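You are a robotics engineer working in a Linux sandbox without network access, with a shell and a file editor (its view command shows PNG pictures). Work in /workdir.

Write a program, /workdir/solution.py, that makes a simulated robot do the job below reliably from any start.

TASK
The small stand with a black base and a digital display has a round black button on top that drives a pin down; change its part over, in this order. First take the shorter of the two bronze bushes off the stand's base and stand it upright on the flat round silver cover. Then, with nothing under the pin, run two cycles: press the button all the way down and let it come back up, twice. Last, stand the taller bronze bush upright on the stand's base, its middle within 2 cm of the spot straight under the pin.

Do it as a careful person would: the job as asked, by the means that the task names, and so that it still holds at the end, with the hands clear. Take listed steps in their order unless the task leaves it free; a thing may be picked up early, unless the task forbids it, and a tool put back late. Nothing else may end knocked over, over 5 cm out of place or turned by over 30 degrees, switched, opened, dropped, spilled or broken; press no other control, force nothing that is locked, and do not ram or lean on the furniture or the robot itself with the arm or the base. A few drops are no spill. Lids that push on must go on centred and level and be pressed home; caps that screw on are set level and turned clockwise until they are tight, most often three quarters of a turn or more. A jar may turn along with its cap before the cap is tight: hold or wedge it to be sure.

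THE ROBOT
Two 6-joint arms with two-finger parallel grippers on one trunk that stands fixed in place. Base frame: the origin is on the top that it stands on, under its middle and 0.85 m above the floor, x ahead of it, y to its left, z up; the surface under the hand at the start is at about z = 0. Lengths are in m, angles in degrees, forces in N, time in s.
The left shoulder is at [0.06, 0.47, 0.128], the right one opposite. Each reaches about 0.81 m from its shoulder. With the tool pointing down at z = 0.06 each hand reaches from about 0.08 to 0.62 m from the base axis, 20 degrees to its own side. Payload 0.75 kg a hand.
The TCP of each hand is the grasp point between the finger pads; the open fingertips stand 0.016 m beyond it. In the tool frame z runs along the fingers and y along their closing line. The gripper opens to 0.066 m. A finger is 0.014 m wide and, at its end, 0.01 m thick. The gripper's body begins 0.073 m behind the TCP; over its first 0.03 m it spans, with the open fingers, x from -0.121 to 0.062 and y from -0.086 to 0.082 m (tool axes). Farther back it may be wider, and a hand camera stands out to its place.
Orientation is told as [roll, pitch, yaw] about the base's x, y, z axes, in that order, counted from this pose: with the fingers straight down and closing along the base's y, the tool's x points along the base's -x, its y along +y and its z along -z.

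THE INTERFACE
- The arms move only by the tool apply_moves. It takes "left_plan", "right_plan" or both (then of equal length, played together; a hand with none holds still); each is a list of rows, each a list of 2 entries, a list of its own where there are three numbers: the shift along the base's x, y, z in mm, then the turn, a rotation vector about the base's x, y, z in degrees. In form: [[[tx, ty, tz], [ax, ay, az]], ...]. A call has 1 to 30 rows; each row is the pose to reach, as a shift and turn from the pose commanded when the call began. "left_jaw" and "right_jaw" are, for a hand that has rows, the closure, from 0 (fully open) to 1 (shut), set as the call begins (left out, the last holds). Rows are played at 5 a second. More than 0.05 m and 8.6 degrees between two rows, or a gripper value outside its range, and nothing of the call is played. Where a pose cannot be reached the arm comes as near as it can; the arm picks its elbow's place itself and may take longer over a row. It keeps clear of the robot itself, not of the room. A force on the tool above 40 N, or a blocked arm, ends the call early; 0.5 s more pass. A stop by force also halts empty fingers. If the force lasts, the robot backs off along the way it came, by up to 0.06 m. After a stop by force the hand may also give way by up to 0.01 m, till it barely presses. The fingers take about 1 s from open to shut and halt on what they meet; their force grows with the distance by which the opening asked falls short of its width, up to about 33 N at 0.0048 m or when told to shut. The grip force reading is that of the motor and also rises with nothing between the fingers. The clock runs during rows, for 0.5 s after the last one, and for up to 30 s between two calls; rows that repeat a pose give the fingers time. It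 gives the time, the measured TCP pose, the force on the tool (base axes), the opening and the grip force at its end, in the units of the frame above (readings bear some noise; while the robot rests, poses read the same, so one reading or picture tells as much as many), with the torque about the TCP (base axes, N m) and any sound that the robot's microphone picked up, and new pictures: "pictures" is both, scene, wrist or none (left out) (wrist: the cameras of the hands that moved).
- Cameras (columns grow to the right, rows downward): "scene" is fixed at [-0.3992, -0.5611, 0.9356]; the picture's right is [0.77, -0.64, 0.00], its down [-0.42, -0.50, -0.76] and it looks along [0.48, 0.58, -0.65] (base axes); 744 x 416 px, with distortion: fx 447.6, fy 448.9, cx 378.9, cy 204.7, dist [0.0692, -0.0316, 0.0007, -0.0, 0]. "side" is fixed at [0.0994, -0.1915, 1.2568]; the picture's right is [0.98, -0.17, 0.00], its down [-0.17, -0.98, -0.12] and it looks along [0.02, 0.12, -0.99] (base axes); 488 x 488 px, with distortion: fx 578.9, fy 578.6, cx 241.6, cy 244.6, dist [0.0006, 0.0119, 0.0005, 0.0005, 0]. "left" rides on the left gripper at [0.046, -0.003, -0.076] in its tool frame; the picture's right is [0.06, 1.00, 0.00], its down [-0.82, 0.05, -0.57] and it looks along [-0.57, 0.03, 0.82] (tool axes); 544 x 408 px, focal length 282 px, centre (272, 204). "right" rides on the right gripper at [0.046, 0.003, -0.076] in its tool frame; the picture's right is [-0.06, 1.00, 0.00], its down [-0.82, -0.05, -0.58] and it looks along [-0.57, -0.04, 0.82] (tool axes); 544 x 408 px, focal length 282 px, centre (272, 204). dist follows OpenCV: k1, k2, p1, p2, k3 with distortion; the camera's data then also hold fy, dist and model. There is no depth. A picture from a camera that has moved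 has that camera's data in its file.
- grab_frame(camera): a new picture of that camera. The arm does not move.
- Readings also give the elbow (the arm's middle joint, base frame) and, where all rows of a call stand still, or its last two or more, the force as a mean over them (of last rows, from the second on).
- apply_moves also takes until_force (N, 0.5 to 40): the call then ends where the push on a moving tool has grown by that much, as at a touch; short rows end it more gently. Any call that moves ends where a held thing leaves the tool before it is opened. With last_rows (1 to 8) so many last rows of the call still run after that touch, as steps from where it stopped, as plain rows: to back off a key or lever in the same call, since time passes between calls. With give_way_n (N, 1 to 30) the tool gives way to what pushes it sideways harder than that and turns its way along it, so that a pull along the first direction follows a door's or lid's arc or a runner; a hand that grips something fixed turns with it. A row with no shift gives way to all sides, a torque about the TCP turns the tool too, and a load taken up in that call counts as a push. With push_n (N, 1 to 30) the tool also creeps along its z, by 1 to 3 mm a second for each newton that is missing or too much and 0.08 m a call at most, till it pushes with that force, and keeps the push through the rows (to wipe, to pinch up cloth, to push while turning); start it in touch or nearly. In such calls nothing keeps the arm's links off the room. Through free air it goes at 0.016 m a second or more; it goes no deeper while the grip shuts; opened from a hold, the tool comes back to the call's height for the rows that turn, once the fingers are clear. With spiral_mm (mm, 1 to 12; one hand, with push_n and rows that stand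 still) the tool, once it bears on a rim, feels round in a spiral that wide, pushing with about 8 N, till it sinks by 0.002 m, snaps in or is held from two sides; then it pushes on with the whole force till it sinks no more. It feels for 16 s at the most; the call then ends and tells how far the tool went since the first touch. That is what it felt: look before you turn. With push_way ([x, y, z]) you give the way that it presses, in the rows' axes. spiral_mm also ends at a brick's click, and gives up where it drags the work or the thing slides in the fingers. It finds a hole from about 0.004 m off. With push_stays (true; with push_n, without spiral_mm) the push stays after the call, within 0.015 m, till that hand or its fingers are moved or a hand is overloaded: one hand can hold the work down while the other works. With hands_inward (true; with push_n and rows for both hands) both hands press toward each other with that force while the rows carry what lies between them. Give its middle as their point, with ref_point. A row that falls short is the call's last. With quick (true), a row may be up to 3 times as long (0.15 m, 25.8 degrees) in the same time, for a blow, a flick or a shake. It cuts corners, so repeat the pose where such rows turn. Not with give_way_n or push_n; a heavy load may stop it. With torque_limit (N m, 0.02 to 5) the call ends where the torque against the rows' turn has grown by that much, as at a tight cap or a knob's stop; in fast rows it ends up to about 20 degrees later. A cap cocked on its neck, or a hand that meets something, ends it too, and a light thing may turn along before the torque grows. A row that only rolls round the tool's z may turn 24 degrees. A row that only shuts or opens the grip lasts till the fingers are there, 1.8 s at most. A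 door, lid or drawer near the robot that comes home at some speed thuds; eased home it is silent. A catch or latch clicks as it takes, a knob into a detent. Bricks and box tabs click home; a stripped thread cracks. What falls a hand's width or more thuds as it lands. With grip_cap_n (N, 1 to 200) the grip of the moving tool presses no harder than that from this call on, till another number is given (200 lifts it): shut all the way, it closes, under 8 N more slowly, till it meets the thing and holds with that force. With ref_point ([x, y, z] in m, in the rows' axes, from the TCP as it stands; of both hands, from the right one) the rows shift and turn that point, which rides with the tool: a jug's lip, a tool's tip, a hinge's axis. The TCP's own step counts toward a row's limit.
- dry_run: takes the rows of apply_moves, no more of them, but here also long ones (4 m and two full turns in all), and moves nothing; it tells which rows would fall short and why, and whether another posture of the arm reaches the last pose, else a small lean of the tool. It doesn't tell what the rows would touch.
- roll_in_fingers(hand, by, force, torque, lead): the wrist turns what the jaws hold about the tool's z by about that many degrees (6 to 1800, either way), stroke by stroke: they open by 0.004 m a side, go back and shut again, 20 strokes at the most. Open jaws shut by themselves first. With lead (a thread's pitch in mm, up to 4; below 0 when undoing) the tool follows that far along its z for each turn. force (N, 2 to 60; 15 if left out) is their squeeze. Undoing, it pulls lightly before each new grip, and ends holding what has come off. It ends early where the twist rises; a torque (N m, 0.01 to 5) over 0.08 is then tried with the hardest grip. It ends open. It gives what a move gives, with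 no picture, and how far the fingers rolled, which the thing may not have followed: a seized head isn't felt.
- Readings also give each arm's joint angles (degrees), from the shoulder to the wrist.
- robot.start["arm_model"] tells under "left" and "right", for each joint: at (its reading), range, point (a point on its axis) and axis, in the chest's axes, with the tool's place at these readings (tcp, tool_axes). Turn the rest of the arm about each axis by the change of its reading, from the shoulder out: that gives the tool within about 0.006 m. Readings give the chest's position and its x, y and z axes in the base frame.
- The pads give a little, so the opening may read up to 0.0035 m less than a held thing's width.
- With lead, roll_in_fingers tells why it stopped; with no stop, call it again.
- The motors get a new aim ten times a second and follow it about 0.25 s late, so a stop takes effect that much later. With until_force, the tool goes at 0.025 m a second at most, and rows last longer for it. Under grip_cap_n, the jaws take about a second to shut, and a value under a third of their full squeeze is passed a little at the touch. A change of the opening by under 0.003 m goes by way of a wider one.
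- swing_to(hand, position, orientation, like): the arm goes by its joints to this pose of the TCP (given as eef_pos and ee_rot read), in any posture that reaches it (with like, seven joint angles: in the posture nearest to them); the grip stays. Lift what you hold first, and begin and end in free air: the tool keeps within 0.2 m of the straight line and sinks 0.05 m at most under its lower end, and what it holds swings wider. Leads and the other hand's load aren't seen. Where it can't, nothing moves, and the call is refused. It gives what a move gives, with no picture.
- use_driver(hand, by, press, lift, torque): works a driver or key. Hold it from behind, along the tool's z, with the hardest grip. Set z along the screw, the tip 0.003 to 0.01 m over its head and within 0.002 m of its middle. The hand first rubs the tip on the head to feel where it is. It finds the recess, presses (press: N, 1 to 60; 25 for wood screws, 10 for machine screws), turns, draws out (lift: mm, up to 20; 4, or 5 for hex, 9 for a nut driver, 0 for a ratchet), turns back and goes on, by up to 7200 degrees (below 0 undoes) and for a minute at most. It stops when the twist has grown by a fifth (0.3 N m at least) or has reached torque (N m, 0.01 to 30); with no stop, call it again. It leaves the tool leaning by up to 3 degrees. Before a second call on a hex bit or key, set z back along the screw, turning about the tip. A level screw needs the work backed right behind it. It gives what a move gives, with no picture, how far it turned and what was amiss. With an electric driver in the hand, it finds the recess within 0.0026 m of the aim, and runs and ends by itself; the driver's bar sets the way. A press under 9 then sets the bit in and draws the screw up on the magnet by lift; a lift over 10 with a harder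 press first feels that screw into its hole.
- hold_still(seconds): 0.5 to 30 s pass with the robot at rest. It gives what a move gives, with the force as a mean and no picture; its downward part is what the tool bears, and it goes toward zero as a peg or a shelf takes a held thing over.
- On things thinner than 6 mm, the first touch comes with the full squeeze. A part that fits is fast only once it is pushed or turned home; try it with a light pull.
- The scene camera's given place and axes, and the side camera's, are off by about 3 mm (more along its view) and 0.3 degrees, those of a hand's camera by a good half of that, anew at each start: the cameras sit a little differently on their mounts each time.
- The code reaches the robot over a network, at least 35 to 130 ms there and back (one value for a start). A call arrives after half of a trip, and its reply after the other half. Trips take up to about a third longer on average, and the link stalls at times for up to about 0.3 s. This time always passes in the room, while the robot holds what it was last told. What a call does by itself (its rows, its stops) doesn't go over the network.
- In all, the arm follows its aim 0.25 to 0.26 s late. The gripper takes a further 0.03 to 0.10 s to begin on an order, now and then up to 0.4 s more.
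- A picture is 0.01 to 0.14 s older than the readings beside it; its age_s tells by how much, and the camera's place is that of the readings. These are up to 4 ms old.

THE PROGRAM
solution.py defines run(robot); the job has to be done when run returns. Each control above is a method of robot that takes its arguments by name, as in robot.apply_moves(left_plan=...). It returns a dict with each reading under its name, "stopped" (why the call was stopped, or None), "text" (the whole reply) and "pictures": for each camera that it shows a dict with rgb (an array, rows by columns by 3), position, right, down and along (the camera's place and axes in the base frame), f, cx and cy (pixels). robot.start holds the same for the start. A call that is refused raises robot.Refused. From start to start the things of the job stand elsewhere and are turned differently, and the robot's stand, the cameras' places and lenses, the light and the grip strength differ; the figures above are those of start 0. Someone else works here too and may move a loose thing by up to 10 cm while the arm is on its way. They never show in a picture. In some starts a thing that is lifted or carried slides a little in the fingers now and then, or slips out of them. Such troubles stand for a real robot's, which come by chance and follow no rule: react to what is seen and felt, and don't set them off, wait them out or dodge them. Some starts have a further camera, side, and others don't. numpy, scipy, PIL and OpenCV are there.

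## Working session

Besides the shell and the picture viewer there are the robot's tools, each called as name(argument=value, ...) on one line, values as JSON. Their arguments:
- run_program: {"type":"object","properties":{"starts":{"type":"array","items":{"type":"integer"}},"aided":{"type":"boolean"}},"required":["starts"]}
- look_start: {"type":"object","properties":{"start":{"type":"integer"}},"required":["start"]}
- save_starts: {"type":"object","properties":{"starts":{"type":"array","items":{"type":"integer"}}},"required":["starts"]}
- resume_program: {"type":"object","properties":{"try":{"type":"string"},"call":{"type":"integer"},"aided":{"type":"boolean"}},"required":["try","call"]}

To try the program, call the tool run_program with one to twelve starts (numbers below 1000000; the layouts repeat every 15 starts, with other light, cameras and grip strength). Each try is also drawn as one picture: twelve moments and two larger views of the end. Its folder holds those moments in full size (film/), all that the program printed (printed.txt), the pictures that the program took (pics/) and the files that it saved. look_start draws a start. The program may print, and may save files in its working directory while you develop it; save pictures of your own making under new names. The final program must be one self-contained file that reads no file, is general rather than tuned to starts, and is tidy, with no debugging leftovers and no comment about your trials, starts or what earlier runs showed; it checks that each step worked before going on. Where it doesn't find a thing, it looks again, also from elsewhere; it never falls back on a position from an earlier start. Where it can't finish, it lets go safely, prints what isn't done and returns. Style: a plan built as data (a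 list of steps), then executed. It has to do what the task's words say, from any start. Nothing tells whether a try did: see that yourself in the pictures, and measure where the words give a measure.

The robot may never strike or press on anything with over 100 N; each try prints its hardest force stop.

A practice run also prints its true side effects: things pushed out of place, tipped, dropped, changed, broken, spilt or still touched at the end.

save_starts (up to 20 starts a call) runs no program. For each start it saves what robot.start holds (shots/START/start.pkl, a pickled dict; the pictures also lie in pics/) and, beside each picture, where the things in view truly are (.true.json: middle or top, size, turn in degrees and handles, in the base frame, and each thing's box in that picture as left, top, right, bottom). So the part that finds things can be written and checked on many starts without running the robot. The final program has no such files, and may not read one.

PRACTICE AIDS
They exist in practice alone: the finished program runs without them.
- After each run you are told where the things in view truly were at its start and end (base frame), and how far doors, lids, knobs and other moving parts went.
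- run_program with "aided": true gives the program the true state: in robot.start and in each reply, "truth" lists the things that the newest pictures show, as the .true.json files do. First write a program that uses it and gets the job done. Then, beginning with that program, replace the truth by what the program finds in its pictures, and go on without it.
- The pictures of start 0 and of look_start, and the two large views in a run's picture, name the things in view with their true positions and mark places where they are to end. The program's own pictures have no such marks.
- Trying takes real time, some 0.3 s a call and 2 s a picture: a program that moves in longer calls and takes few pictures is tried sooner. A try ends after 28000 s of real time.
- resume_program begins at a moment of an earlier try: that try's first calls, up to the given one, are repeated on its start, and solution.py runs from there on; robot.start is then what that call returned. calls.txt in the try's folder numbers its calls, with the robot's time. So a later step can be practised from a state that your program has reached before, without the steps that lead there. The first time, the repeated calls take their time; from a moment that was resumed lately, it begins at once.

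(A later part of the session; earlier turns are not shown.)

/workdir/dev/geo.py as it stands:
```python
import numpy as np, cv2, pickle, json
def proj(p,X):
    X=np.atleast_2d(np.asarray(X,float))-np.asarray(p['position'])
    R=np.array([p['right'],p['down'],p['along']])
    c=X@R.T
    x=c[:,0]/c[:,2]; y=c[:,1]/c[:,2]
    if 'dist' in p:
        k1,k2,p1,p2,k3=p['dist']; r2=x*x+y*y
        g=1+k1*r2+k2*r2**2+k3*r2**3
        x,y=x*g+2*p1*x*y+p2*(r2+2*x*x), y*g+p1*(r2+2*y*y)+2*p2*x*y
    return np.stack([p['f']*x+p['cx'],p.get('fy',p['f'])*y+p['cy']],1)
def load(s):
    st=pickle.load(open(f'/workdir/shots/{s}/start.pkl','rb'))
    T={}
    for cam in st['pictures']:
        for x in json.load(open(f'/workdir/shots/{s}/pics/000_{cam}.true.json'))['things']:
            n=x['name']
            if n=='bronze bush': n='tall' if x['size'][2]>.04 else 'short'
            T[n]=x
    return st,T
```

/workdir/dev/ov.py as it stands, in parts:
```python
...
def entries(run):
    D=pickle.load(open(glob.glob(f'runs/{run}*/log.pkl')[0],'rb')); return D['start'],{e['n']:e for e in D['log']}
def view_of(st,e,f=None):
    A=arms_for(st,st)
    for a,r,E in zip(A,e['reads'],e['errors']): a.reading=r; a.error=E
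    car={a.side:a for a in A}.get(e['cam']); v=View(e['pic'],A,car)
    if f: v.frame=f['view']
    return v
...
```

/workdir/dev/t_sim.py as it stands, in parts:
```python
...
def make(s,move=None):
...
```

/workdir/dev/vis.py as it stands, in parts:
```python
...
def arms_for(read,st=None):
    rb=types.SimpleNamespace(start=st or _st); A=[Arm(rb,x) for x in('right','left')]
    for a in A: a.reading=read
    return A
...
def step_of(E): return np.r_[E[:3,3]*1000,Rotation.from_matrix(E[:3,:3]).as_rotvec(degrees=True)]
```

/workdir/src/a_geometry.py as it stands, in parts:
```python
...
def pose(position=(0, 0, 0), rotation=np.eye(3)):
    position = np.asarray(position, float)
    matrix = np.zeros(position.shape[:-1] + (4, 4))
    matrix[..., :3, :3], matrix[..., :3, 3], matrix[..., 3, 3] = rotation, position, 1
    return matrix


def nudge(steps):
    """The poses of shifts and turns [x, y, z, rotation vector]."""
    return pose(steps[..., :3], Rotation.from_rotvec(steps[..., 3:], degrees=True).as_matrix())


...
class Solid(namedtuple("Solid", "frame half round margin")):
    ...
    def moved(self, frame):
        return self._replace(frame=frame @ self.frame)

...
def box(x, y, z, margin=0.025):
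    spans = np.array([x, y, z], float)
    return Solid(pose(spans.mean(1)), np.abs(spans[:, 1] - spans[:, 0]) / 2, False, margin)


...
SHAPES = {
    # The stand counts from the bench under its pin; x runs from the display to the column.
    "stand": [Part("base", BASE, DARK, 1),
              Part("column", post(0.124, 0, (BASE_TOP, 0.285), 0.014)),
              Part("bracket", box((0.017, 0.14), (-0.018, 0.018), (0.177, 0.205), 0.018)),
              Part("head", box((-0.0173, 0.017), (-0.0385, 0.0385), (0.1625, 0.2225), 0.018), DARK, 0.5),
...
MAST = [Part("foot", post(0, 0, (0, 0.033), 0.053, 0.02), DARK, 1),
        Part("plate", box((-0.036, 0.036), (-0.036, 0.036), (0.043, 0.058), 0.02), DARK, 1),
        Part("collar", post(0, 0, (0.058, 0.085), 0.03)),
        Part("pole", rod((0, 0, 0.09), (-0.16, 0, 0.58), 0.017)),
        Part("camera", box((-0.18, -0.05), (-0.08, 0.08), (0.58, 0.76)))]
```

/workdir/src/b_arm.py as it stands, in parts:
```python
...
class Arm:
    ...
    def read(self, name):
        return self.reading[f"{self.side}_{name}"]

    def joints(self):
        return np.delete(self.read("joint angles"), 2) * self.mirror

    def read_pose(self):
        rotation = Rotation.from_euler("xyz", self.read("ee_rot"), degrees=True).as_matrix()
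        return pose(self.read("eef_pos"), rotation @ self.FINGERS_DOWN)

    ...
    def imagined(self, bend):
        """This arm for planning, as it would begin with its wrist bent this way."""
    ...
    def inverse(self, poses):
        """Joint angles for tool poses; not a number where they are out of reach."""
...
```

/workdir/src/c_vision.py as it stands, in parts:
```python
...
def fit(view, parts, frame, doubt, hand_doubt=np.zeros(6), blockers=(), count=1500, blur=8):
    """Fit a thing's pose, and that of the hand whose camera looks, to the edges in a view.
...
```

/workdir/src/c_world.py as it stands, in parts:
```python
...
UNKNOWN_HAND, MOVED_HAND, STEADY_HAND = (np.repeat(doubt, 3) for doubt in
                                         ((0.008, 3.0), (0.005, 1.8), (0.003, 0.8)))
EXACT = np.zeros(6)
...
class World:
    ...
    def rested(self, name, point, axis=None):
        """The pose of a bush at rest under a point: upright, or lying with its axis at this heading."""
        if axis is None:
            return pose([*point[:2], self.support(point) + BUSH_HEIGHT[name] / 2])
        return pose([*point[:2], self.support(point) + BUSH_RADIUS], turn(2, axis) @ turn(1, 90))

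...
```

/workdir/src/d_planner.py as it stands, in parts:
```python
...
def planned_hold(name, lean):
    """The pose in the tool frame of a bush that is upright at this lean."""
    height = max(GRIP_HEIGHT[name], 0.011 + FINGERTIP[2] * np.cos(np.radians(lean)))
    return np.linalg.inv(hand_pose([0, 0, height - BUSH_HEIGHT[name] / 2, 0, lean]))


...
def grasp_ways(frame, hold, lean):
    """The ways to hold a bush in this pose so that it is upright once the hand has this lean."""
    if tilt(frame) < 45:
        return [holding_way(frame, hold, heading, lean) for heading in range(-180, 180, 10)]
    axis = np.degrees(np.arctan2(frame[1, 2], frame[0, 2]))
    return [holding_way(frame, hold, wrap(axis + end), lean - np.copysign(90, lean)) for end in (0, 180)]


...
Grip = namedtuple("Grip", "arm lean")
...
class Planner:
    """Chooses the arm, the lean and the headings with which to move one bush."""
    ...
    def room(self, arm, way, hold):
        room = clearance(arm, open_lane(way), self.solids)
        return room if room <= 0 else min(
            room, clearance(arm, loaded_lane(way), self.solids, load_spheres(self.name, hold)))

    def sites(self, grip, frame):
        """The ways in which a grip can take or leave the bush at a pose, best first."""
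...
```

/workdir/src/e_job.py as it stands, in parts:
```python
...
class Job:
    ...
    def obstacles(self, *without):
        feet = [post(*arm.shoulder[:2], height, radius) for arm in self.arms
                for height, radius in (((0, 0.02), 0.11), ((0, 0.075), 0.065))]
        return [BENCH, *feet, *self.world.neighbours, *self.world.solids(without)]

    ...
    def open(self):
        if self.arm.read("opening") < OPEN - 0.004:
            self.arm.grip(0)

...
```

View /tmp/m.png

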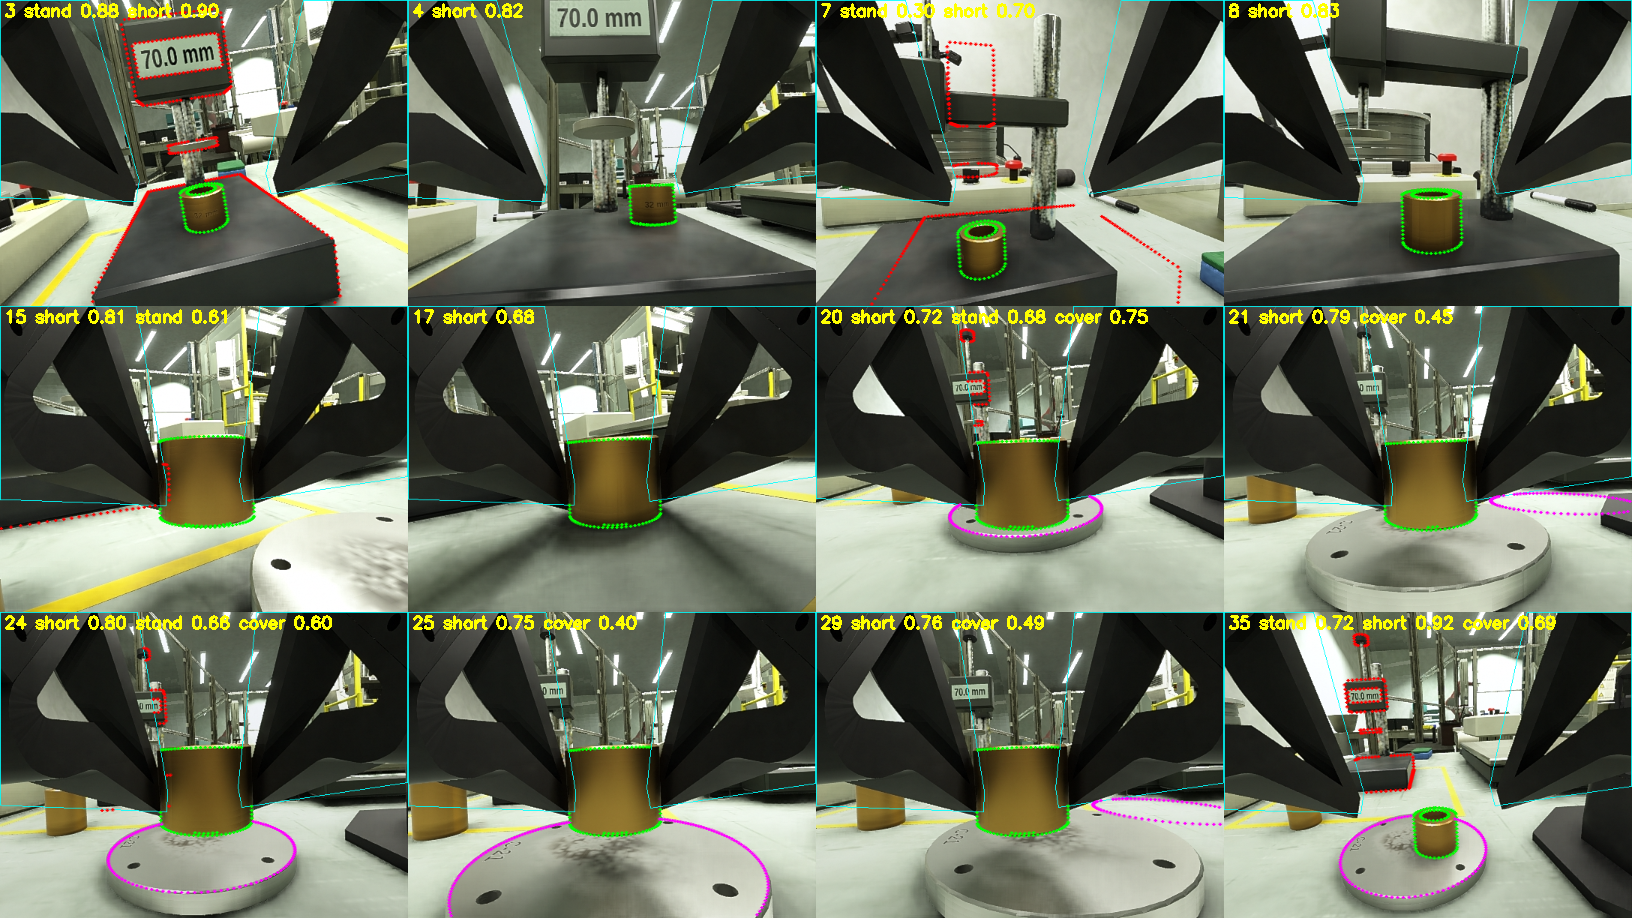

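```bash
cd /workdir; cat > dev/calib.py <<'EOF'
# robust true-pose measurement of the hand in logged wrist pictures, against true places
exec(open('dev/ov.py').read())
def robust(st,e,seed=0):
    T=e['truth']; v=view_of(st,e); a=v.carrier; E0=a.error.copy(); S=pose(T['stand']); rng=np.random.default_rng(seed)
    held=[SHAPES[e['load'][0]][0].solid.moved(a.pose()@e['load'][1])] if e['load'] else []
    best=None
    for i in range(7):
        a.error=[E0,pose()][i] if i<2 else (best[1] if i==6 else nudge(rng.normal(size=6)*UNKNOWN_HAND*.8)@(E0 if i%2 else pose())); v.frame=a.pose()@v.mount
        held=[SHAPES[e['load'][0]][0].solid.moved(a.pose()@e['load'][1])] if e['load'] else []
        r=fit(v,SHAPES['stand'],S,EXACT,UNKNOWN_HAND if i<6 else STEADY_HAND,held)
        m=r.score*(r.seen>.4)
        if best is None or m>best[0] or i==6: best=(m,a.error@r.correction,r.seen)
        if i==1 and r.seen<.25 and best[2]<.25: break
    return best,a
if __name__=='__main__' and sys.argv[0].endswith('calib.py'):
  for run in sys.argv[1:]:
    st,L=entries(run); out=[]
    for n,e in L.items():
        if e['cam'] in('left','right') and any(f['name']=='stand' for f in e['fits']):
            (sc,E,seen),a=robust(st,e)
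            out.append(dict(run=run,n=n,side=a.side,score=sc,seen=seen,E=E,q=a.joints(),P=a.read_pose(),load=bool(e['load']),F=a.read('ft_force')))
    pickle.dump(out,open(f'/tmp/cal_{run}.pkl','wb'))
EOF
export OMP_NUM_THREADS=1; (python3 dev/calib.py 011_start4 012_start0 012_start1 012_start12 & python3 dev/calib.py 012_start2 012_start6 012_start9; wait); cat > /tmp/t.py <<'EOF'
exec(open('dev/vis.py').read())
for f in sorted(glob.glob('/tmp/cal_*.pkl')):
    print(f)
    for o in pickle.load(open(f,'rb')):
        if o['score']>.72:
            a={a.side:a for a in arms_for(_st)}[o['side']]; a.bend=int(np.sign(o['q'][4])); dq=a.inverse(o['P']@o['E'])-a.inverse(o['P'])
            print('%2d %s %.2f'%(o['n'],o['side'][0],o['score']),' '.join('%4.0f'%x for x in o['q']),'| E',' '.join('%4.0f'%x for x in step_of(o['E'])[:3]),' '.join('%4.1f'%x for x in step_of(o['E'])[3:]),'| dq',' '.join('%4.1f'%x for x in dq))
EOF
python3 /tmp/t.py
```

```text
/tmp/cal_011_start4.pkl
 3 r 0.84   88   10  116  121  -69  -61 | E   -2    3   -3  0.1 -1.7  1.0 | dq  0.8  0.6 -0.6 -1.2 -1.5  1.8
 9 r 0.74  125   16  127  134  -86  -29 | E    9   18    4  0.8 -4.6  3.4 | dq -1.1  6.6 -4.6 -2.3 -2.6  4.5
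16 r 0.82   88   -3   96  135  -85  -92 | E   -0    0   -4  0.8 -1.3  0.9 | dq  1.0  0.5 -0.5 -1.3 -1.4  1.7
17 r 0.85   88   -2   96  133  -84  -90 | E   -1    1   -4  0.8 -1.0  1.4 | dq  0.8  0.7 -1.1 -1.0 -1.7  1.8
20 r 0.85   89   -2   98  130  -84  -87 | E    0    2   -4  0.8 -1.8  1.3 | dq  1.2  0.8 -0.5 -1.7 -1.6  2.5
21 r 0.85   89   -2   97  131  -84  -88 | E    0    2   -4  0.8 -1.9  1.4 | dq  1.3  0.8 -0.5 -1.8 -1.7  2.6
30 r 0.87   91   13  120  113  -70  -53 | E   -2    3   -4 -0.3 -2.0  1.0 | dq  0.9  0.6 -0.4 -1.4 -1.5  2.1
31 r 0.87   83   17  118  107  -65  -52 | E   -2    4   -3 -0.2 -2.3  0.9 | dq  0.9  0.8 -0.4 -1.7 -1.7  2.4
33 r 0.84   87    8  115  123  -67  -66 | E   -2    2   -3  0.1 -1.8  0.7 | dq  0.8  0.6 -0.5 -1.4 -1.4  1.9
34 r 0.85   87    8  115  123  -67  -66 | E   -2    2   -3  0.2 -1.8  0.8 | dq  0.9  0.6 -0.5 -1.4 -1.5  2.0
/tmp/cal_012_start0.pkl
 3 r 0.83   89   16  107  122  -70  -64 | E    5   -3   -5  0.8  1.6  1.5 | dq  0.5 -0.4 -0.3  2.3 -0.7  0.5
15 r 0.84   89    6   89  129  -85  -89 | E    6   -3   -5  0.2  1.8  1.1 | dq  0.4 -0.5 -0.0  1.9 -0.8  0.8
16 r 0.87   89    8   87  128  -86  -88 | E    5   -3   -4  0.2  2.1  1.0 | dq  0.2 -0.5 -0.2  2.1 -0.8  0.4
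19 r 0.85   90    8   87  128  -86  -88 | E    5   -3   -5  0.3  2.0  1.0 | dq  0.4 -0.4 -0.3  2.0 -0.9  0.5
20 r 0.86   90    8   87  128  -86  -88 | E    6   -3   -4  0.2  1.9  0.9 | dq  0.4 -0.5  0.0  1.9 -0.7  0.6
41 l 0.85  -91   37   83 -105  -68   64 | E    1   11    4 -1.2  1.8  0.4 | dq  0.8 -1.3  1.8 -1.8  0.5  1.0
42 l 0.85  -86   41   76 -107  -67   70 | E    2   11    4 -0.8  1.6  0.4 | dq  0.8 -1.3  2.2 -1.3  0.7  0.5
44 l 0.85  -89   34   73 -122  -70   81 | E    1    9    3 -0.6  1.8 -0.0 | dq  0.8 -1.3  1.7 -1.8  0.6  0.8
/tmp/cal_012_start1.pkl
 3 r 0.87   88  -20  150  119  -66  -58 | E    3    2    0 -0.7  1.5  1.2 | dq -0.5 -0.4 -0.2  0.9  1.6  0.0
15 r 0.83   90  -31  124  129  -90  -87 | E    2    4   -1 -1.5  0.6  0.5 | dq  0.2 -0.2  0.1  0.5  1.3  0.5
16 r 0.88   90  -33  126  129  -90  -89 | E    2    4   -1 -1.6  0.6  0.6 | dq  0.2 -0.3  0.1  0.6  1.3  0.5
19 r 0.90   89  -33  126  129  -89  -89 | E    1    4   -0 -1.6  0.7  0.8 | dq -0.2 -0.3  0.0  0.6  1.6  0.5
20 r 0.89   90  -33  126  129  -89  -88 | E    1    4   -0 -1.5  0.9  1.1 | dq -0.3 -0.2 -0.2  0.8  1.6  0.5
43 r 0.88   94  -13  153  110  -72  -43 | E    5    1    1 -0.1  1.6  1.2 | dq -0.4  0.2 -0.1  0.8  1.5  0.8
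44 r 0.87   78   -6  152   96  -63  -39 | E    6    1    2  0.6  0.9  1.8 | dq  0.0  1.5 -0.4  0.6  0.4  2.4
46 r 0.90   86  -23  148  119  -67  -64 | E    3    2    1 -1.0  1.1  1.0 | dq -0.4 -0.3  0.3  0.3  1.7  0.7
/tmp/cal_012_start12.pkl
 3 r 0.88   89    9  118  121  -68  -60 | E   -6   10   -3 -1.9 -2.6 -0.4 | dq  0.7  0.6 -0.8 -3.1 -0.3  1.0
 9 r 0.79  137   23  115  138  -91  -32 | E   -3   11   -5 -3.0 -1.8  0.8 | dq  0.6  0.6 -1.0 -3.1 -0.6  0.7
15 r 0.84   87  -12  109  132  -79  -93 | E   -9    3   -1 -0.6 -2.7 -0.4 | dq  0.2  0.2 -0.3 -2.7  0.5  0.2
16 r 0.84   89  -11  108  132  -78  -91 | E   -7    5   -1 -0.1 -3.3  0.3 | dq  0.9  0.9 -0.4 -3.4 -0.2  1.9
19 r 0.85   89   -3   99  134  -86  -86 | E   -7    5   -2 -0.5 -3.2  0.7 | dq  0.7  0.6 -0.4 -3.2 -0.2  1.5
20 r 0.85   89   -3   99  133  -86  -86 | E   -6    5   -2 -0.5 -3.6  0.6 | dq  0.9  0.7 -0.1 -3.6 -0.1  1.9
23 l 0.75 -106  -13  153  -78  -29   52 | E    8    7   11  0.6 -2.6 -0.6 | dq  1.9  3.9  2.5 16.8 -2.6 -17.0
29 l 0.89  -91   46   62 -116  -73   80 | E    1    1   -2 -0.2 -0.5 -0.9 | dq -0.3 -0.2  0.6  0.5 -0.4 -1.5
30 l 0.86  -85   50   58 -113  -68   82 | E    1    2   -1 -0.0 -0.8 -0.8 | dq -0.2 -0.5  1.4  1.2  0.0 -2.2
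32 l 0.87  -88   45   52 -127  -76   92 | E    1    1   -3 -0.2 -0.1 -1.1 | dq -0.4 -0.4  0.5  0.1 -0.4 -1.5
/tmp/cal_012_start2.pkl
 3 r 0.88   83    6  121  118  -64  -62 | E   -1    4    8 -1.8  3.8  7.5 | dq -2.6 -0.8 -0.3  2.3  4.8  4.0
35 r 0.73  138    1  127  148  -91  -39 | E    4   -9   -5 -1.2  6.1  5.9 | dq  0.6 -4.7  1.8  3.0  2.9  4.8
38 r 0.87   85   -6  103  126  -82  -95 | E   -6    5    8 -3.4  3.3  6.9 | dq -3.2 -0.7 -0.9  3.8  4.7  2.9
39 r 0.86   86   -3  102  126  -86  -92 | E   -4    6    9 -3.3  2.9  6.7 | dq -2.8 -0.8 -0.2  2.8  4.8  3.8
42 r 0.88   86   -4  101  127  -86  -93 | E   -4    6    8 -3.2  2.7  6.9 | dq -2.6 -0.7 -0.3  2.8  4.6  4.1
43 r 0.88   86   -3  101  127  -86  -93 | E   -5    7    9 -3.1  2.9  7.0 | dq -2.8 -0.6 -0.5  2.9  4.6  4.1
46 r 0.79  117    5  133  115  -66  -56 | E    2   12   16  1.8  3.1  9.1 | dq -3.3  3.3 -3.8  2.2  2.2  5.9
52 r 0.87   89   10  126  106  -70  -55 | E    4    2   11 -0.8  3.7  7.6 | dq -2.5 -0.5 -0.2  1.3  4.4  5.3
53 r 0.82   79   16  122  100  -67  -54 | E    5    2   12 -0.5  3.1  7.9 | dq -2.3  0.3 -0.6  0.9  3.8  6.2
55 r 0.87   84    6  118  116  -68  -70 | E    0    4    9 -1.8  3.5  7.6 | dq -2.5 -0.5 -0.4  2.2  4.4  4.5
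/tmp/cal_012_start6.pkl
15 l 0.79  -90   -3   99 -130  -78   92 | E   -7   -8   -1  1.6 -3.3 -2.2 | dq -0.6  0.4  0.2  3.5  1.4 -3.7
16 l 0.80  -89   -2   98 -133  -80   96 | E   -7   -7   -1  1.3 -3.3 -2.1 | dq -0.6  0.5 -0.0  3.4  1.3 -3.6
19 l 0.79  -88   -2   98 -133  -79   96 | E   -7   -7   -1  1.2 -3.5 -2.3 | dq -0.8  0.5  0.2  3.6  1.3 -4.0
20 l 0.79  -88   -2   97 -133  -80   96 | E   -7   -8   -1  1.1 -3.4 -2.5 | dq -0.7  0.6  0.0  3.5  1.2 -4.1
29 l 0.78  -91   28   94 -123  -85   60 | E   -3  -13   -4  2.7 -2.6 -3.1 | dq -0.7  1.2 -1.2  3.3  0.4 -3.7
30 l 0.72  -83   28   98 -118  -78   60 | E   -3  -15   -2  2.0 -3.4 -3.6 | dq -0.7  2.2 -2.2  3.6 -0.6 -4.7
32 l 0.73  -87   22   92 -130  -81   70 | E   -4  -10   -3  2.6 -3.0 -2.2 | dq -0.7  0.6 -0.2  3.6  1.0 -3.6
/tmp/cal_012_start9.pkl
 3 r 0.85   89    1  128  120  -67  -58 | E   -7   12    1 -2.8 -2.3 -2.4 | dq -0.2  0.4 -0.2 -3.9  1.4 -0.8
 9 r 0.73  139   19  122  138  -89  -27 | E   -6   11   -0 -4.4 -0.7 -0.6 | dq  0.2 -0.9  1.0 -4.1  1.3 -0.3
15 r 0.87   89  -23  117  133  -81  -94 | E  -11    6    2 -1.3 -3.5 -1.8 | dq -0.3  0.4  0.2 -3.5  2.1 -1.0
16 r 0.85   89  -21  117  133  -78  -92 | E  -10    7    3 -1.1 -3.6 -1.8 | dq -0.0  0.7  0.1 -3.8  1.8 -0.4
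19 r 0.85   90  -12  109  134  -86  -84 | E  -10    9    2 -1.5 -3.4 -1.4 | dq -0.1  0.7 -0.2 -3.5  1.6 -0.9
20 r 0.84   90  -12  109  133  -86  -84 | E  -10    8    2 -1.6 -3.4 -1.6 | dq -0.1  0.5 -0.1 -3.5  1.7 -1.1
41 l 0.79  -87   40   73 -111  -55   77 | E   -3    3   -2 -1.2  0.9  2.8 | dq  0.1 -0.2 -1.0 -2.1 -1.4  4.9
42 l 0.94  -82   48   61 -111  -50   82 | E   -3    4   -0 -0.1  0.3  3.5 | dq  0.4 -0.7  0.7 -0.4  0.3  4.0
47 l 0.91  -86   38   74 -111  -52   78 | E   -5    3   -1 -0.8  1.2  3.3 | dq  0.4 -0.5 -0.8 -2.5 -0.7  6.0
48 l 0.84  -82   45   68 -106  -47   79 | E   -3    4    0 -0.1 -0.0  3.4 | dq  0.3 -0.5  0.6  0.1  0.2  3.4
50 l 0.79  -86   37   69 -124  -54   94 | E   -2    3   -3 -0.5  0.7  3.2 | dq  0.1 -0.5 -0.2 -1.2 -0.8  4.4
```

```bash
cd /workdir; cat > /tmp/t.py <<'EOF'
sys_argv=[]; import sys; sys.argv=['x']
exec(open('dev/t_sim.py').read())
for s in (9,14):
    j=make(s); W=j.world; W.places['short']=W.rested('short',W.places['cover'][:3,3]); S=j.obstacles('tall')
    names=['bench','ft','ft','ft','ft','n1','n2','n3','n4']+[p.name for p in MAST]+[p.name for n in W.places for p in SHAPES[n] if n!='tall' and p.solid.half.all()]
    for arm in j.arms:
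      for bend in (-1,1):
        a=arm.imagined(bend)
        for lean in (63,55):
            hold=planned_hold('tall',lean); out=[]
            for way in grasp_ways(W.places['tall'],hold,lean):
                r=Planner('tall',S,[]).room(a,way,hold)
                if r>-.3:
                    per=[Planner('tall',[x],[]).room(a,way,hold) for x in S]; e=Planner('tall',[box((5,6),(5,6),(5,6))],[]).room(a,way,hold)
                    out.append('%d:%.2f%s'%(way[3],r,'joint' if e<=r+1e-6 else names[int(np.argmin(per))]))
            put=Planner('tall',S,[]).sites(Grip(a,lean),W.rested('tall',W.places['stand'][:3,3]))
            print(s,arm.side,bend,lean,' '.join(out),'|| put',['%d:%.2f'%(p.way[3],p.room) for p in put[:3]])
EOF
python3 /tmp/t.py
```

```text
9 right -1 63 30:0.02short 40:0.02short 50:-0.03short 60:-0.28short 90:-0.03short 100:0.05short 110:0.02short 120:0.06short 130:-0.10foot || put ['0:0.72', '10:0.72', '-10:0.72']
9 right -1 55 -170:-0.16joint -30:-0.21joint 20:-0.19collar 30:0.25plate 40:0.56short 50:0.52short 60:-0.12short 90:0.30short 100:0.59short 110:0.56n1 120:0.28n1 130:0.07n1 || put []
9 right 1 63 30:0.02short 40:0.02short 50:-0.03short 60:-0.28short 90:-0.03short 100:0.05short 110:0.02short 120:0.06short 130:-0.10foot || put ['0:0.72', '-10:0.72', '10:0.72']
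9 right 1 55 -150:-0.04joint -50:-0.13joint 20:-0.19collar 30:0.25plate 40:0.56short 50:0.52short 60:-0.12short 90:0.30short 100:0.59short 110:0.56n1 120:0.28n1 130:0.07n1 || put []
9 left -1 63 -170:-0.09joint || put ['-30:0.41', '-20:0.36', '-40:0.05']
9 left -1 55  || put []
9 left 1 63  || put ['-30:0.41', '-20:0.36', '-40:0.05']
9 left 1 55  || put []
14 right -1 63 20:-0.20plate 30:0.18plate 40:0.29n1 50:0.36n1 60:0.15cover 70:-0.14short 80:-0.03short 90:-0.07n1 || put ['0:0.72', '10:0.72', '-10:0.72']
14 right -1 55 -30:-0.09joint 20:0.03collar 30:0.26n1 40:0.29n1 50:0.36n1 60:0.31n1 90:-0.04n1 100:-0.29n1 || put []
14 right 1 63 20:-0.20plate 30:0.18plate 40:0.29n1 50:0.36n1 60:0.15cover 70:-0.14short 80:-0.10joint 90:-0.07n1 || put ['0:0.72', '-10:0.72', '10:0.72']
14 right 1 55 -50:-0.18joint 20:0.03collar 30:0.26n1 40:0.29n1 50:0.36n1 60:0.31n1 90:-0.04n1 100:-0.29n1 || put []
14 left -1 63  || put ['-30:0.41', '-40:0.05']
14 left -1 55 10:-0.10joint || put []
14 left 1 63 -80:-0.24joint 10:-0.08joint || put ['-30:0.41', '-40:0.05']
14 left 1 55 -170:-0.10joint || put []
```

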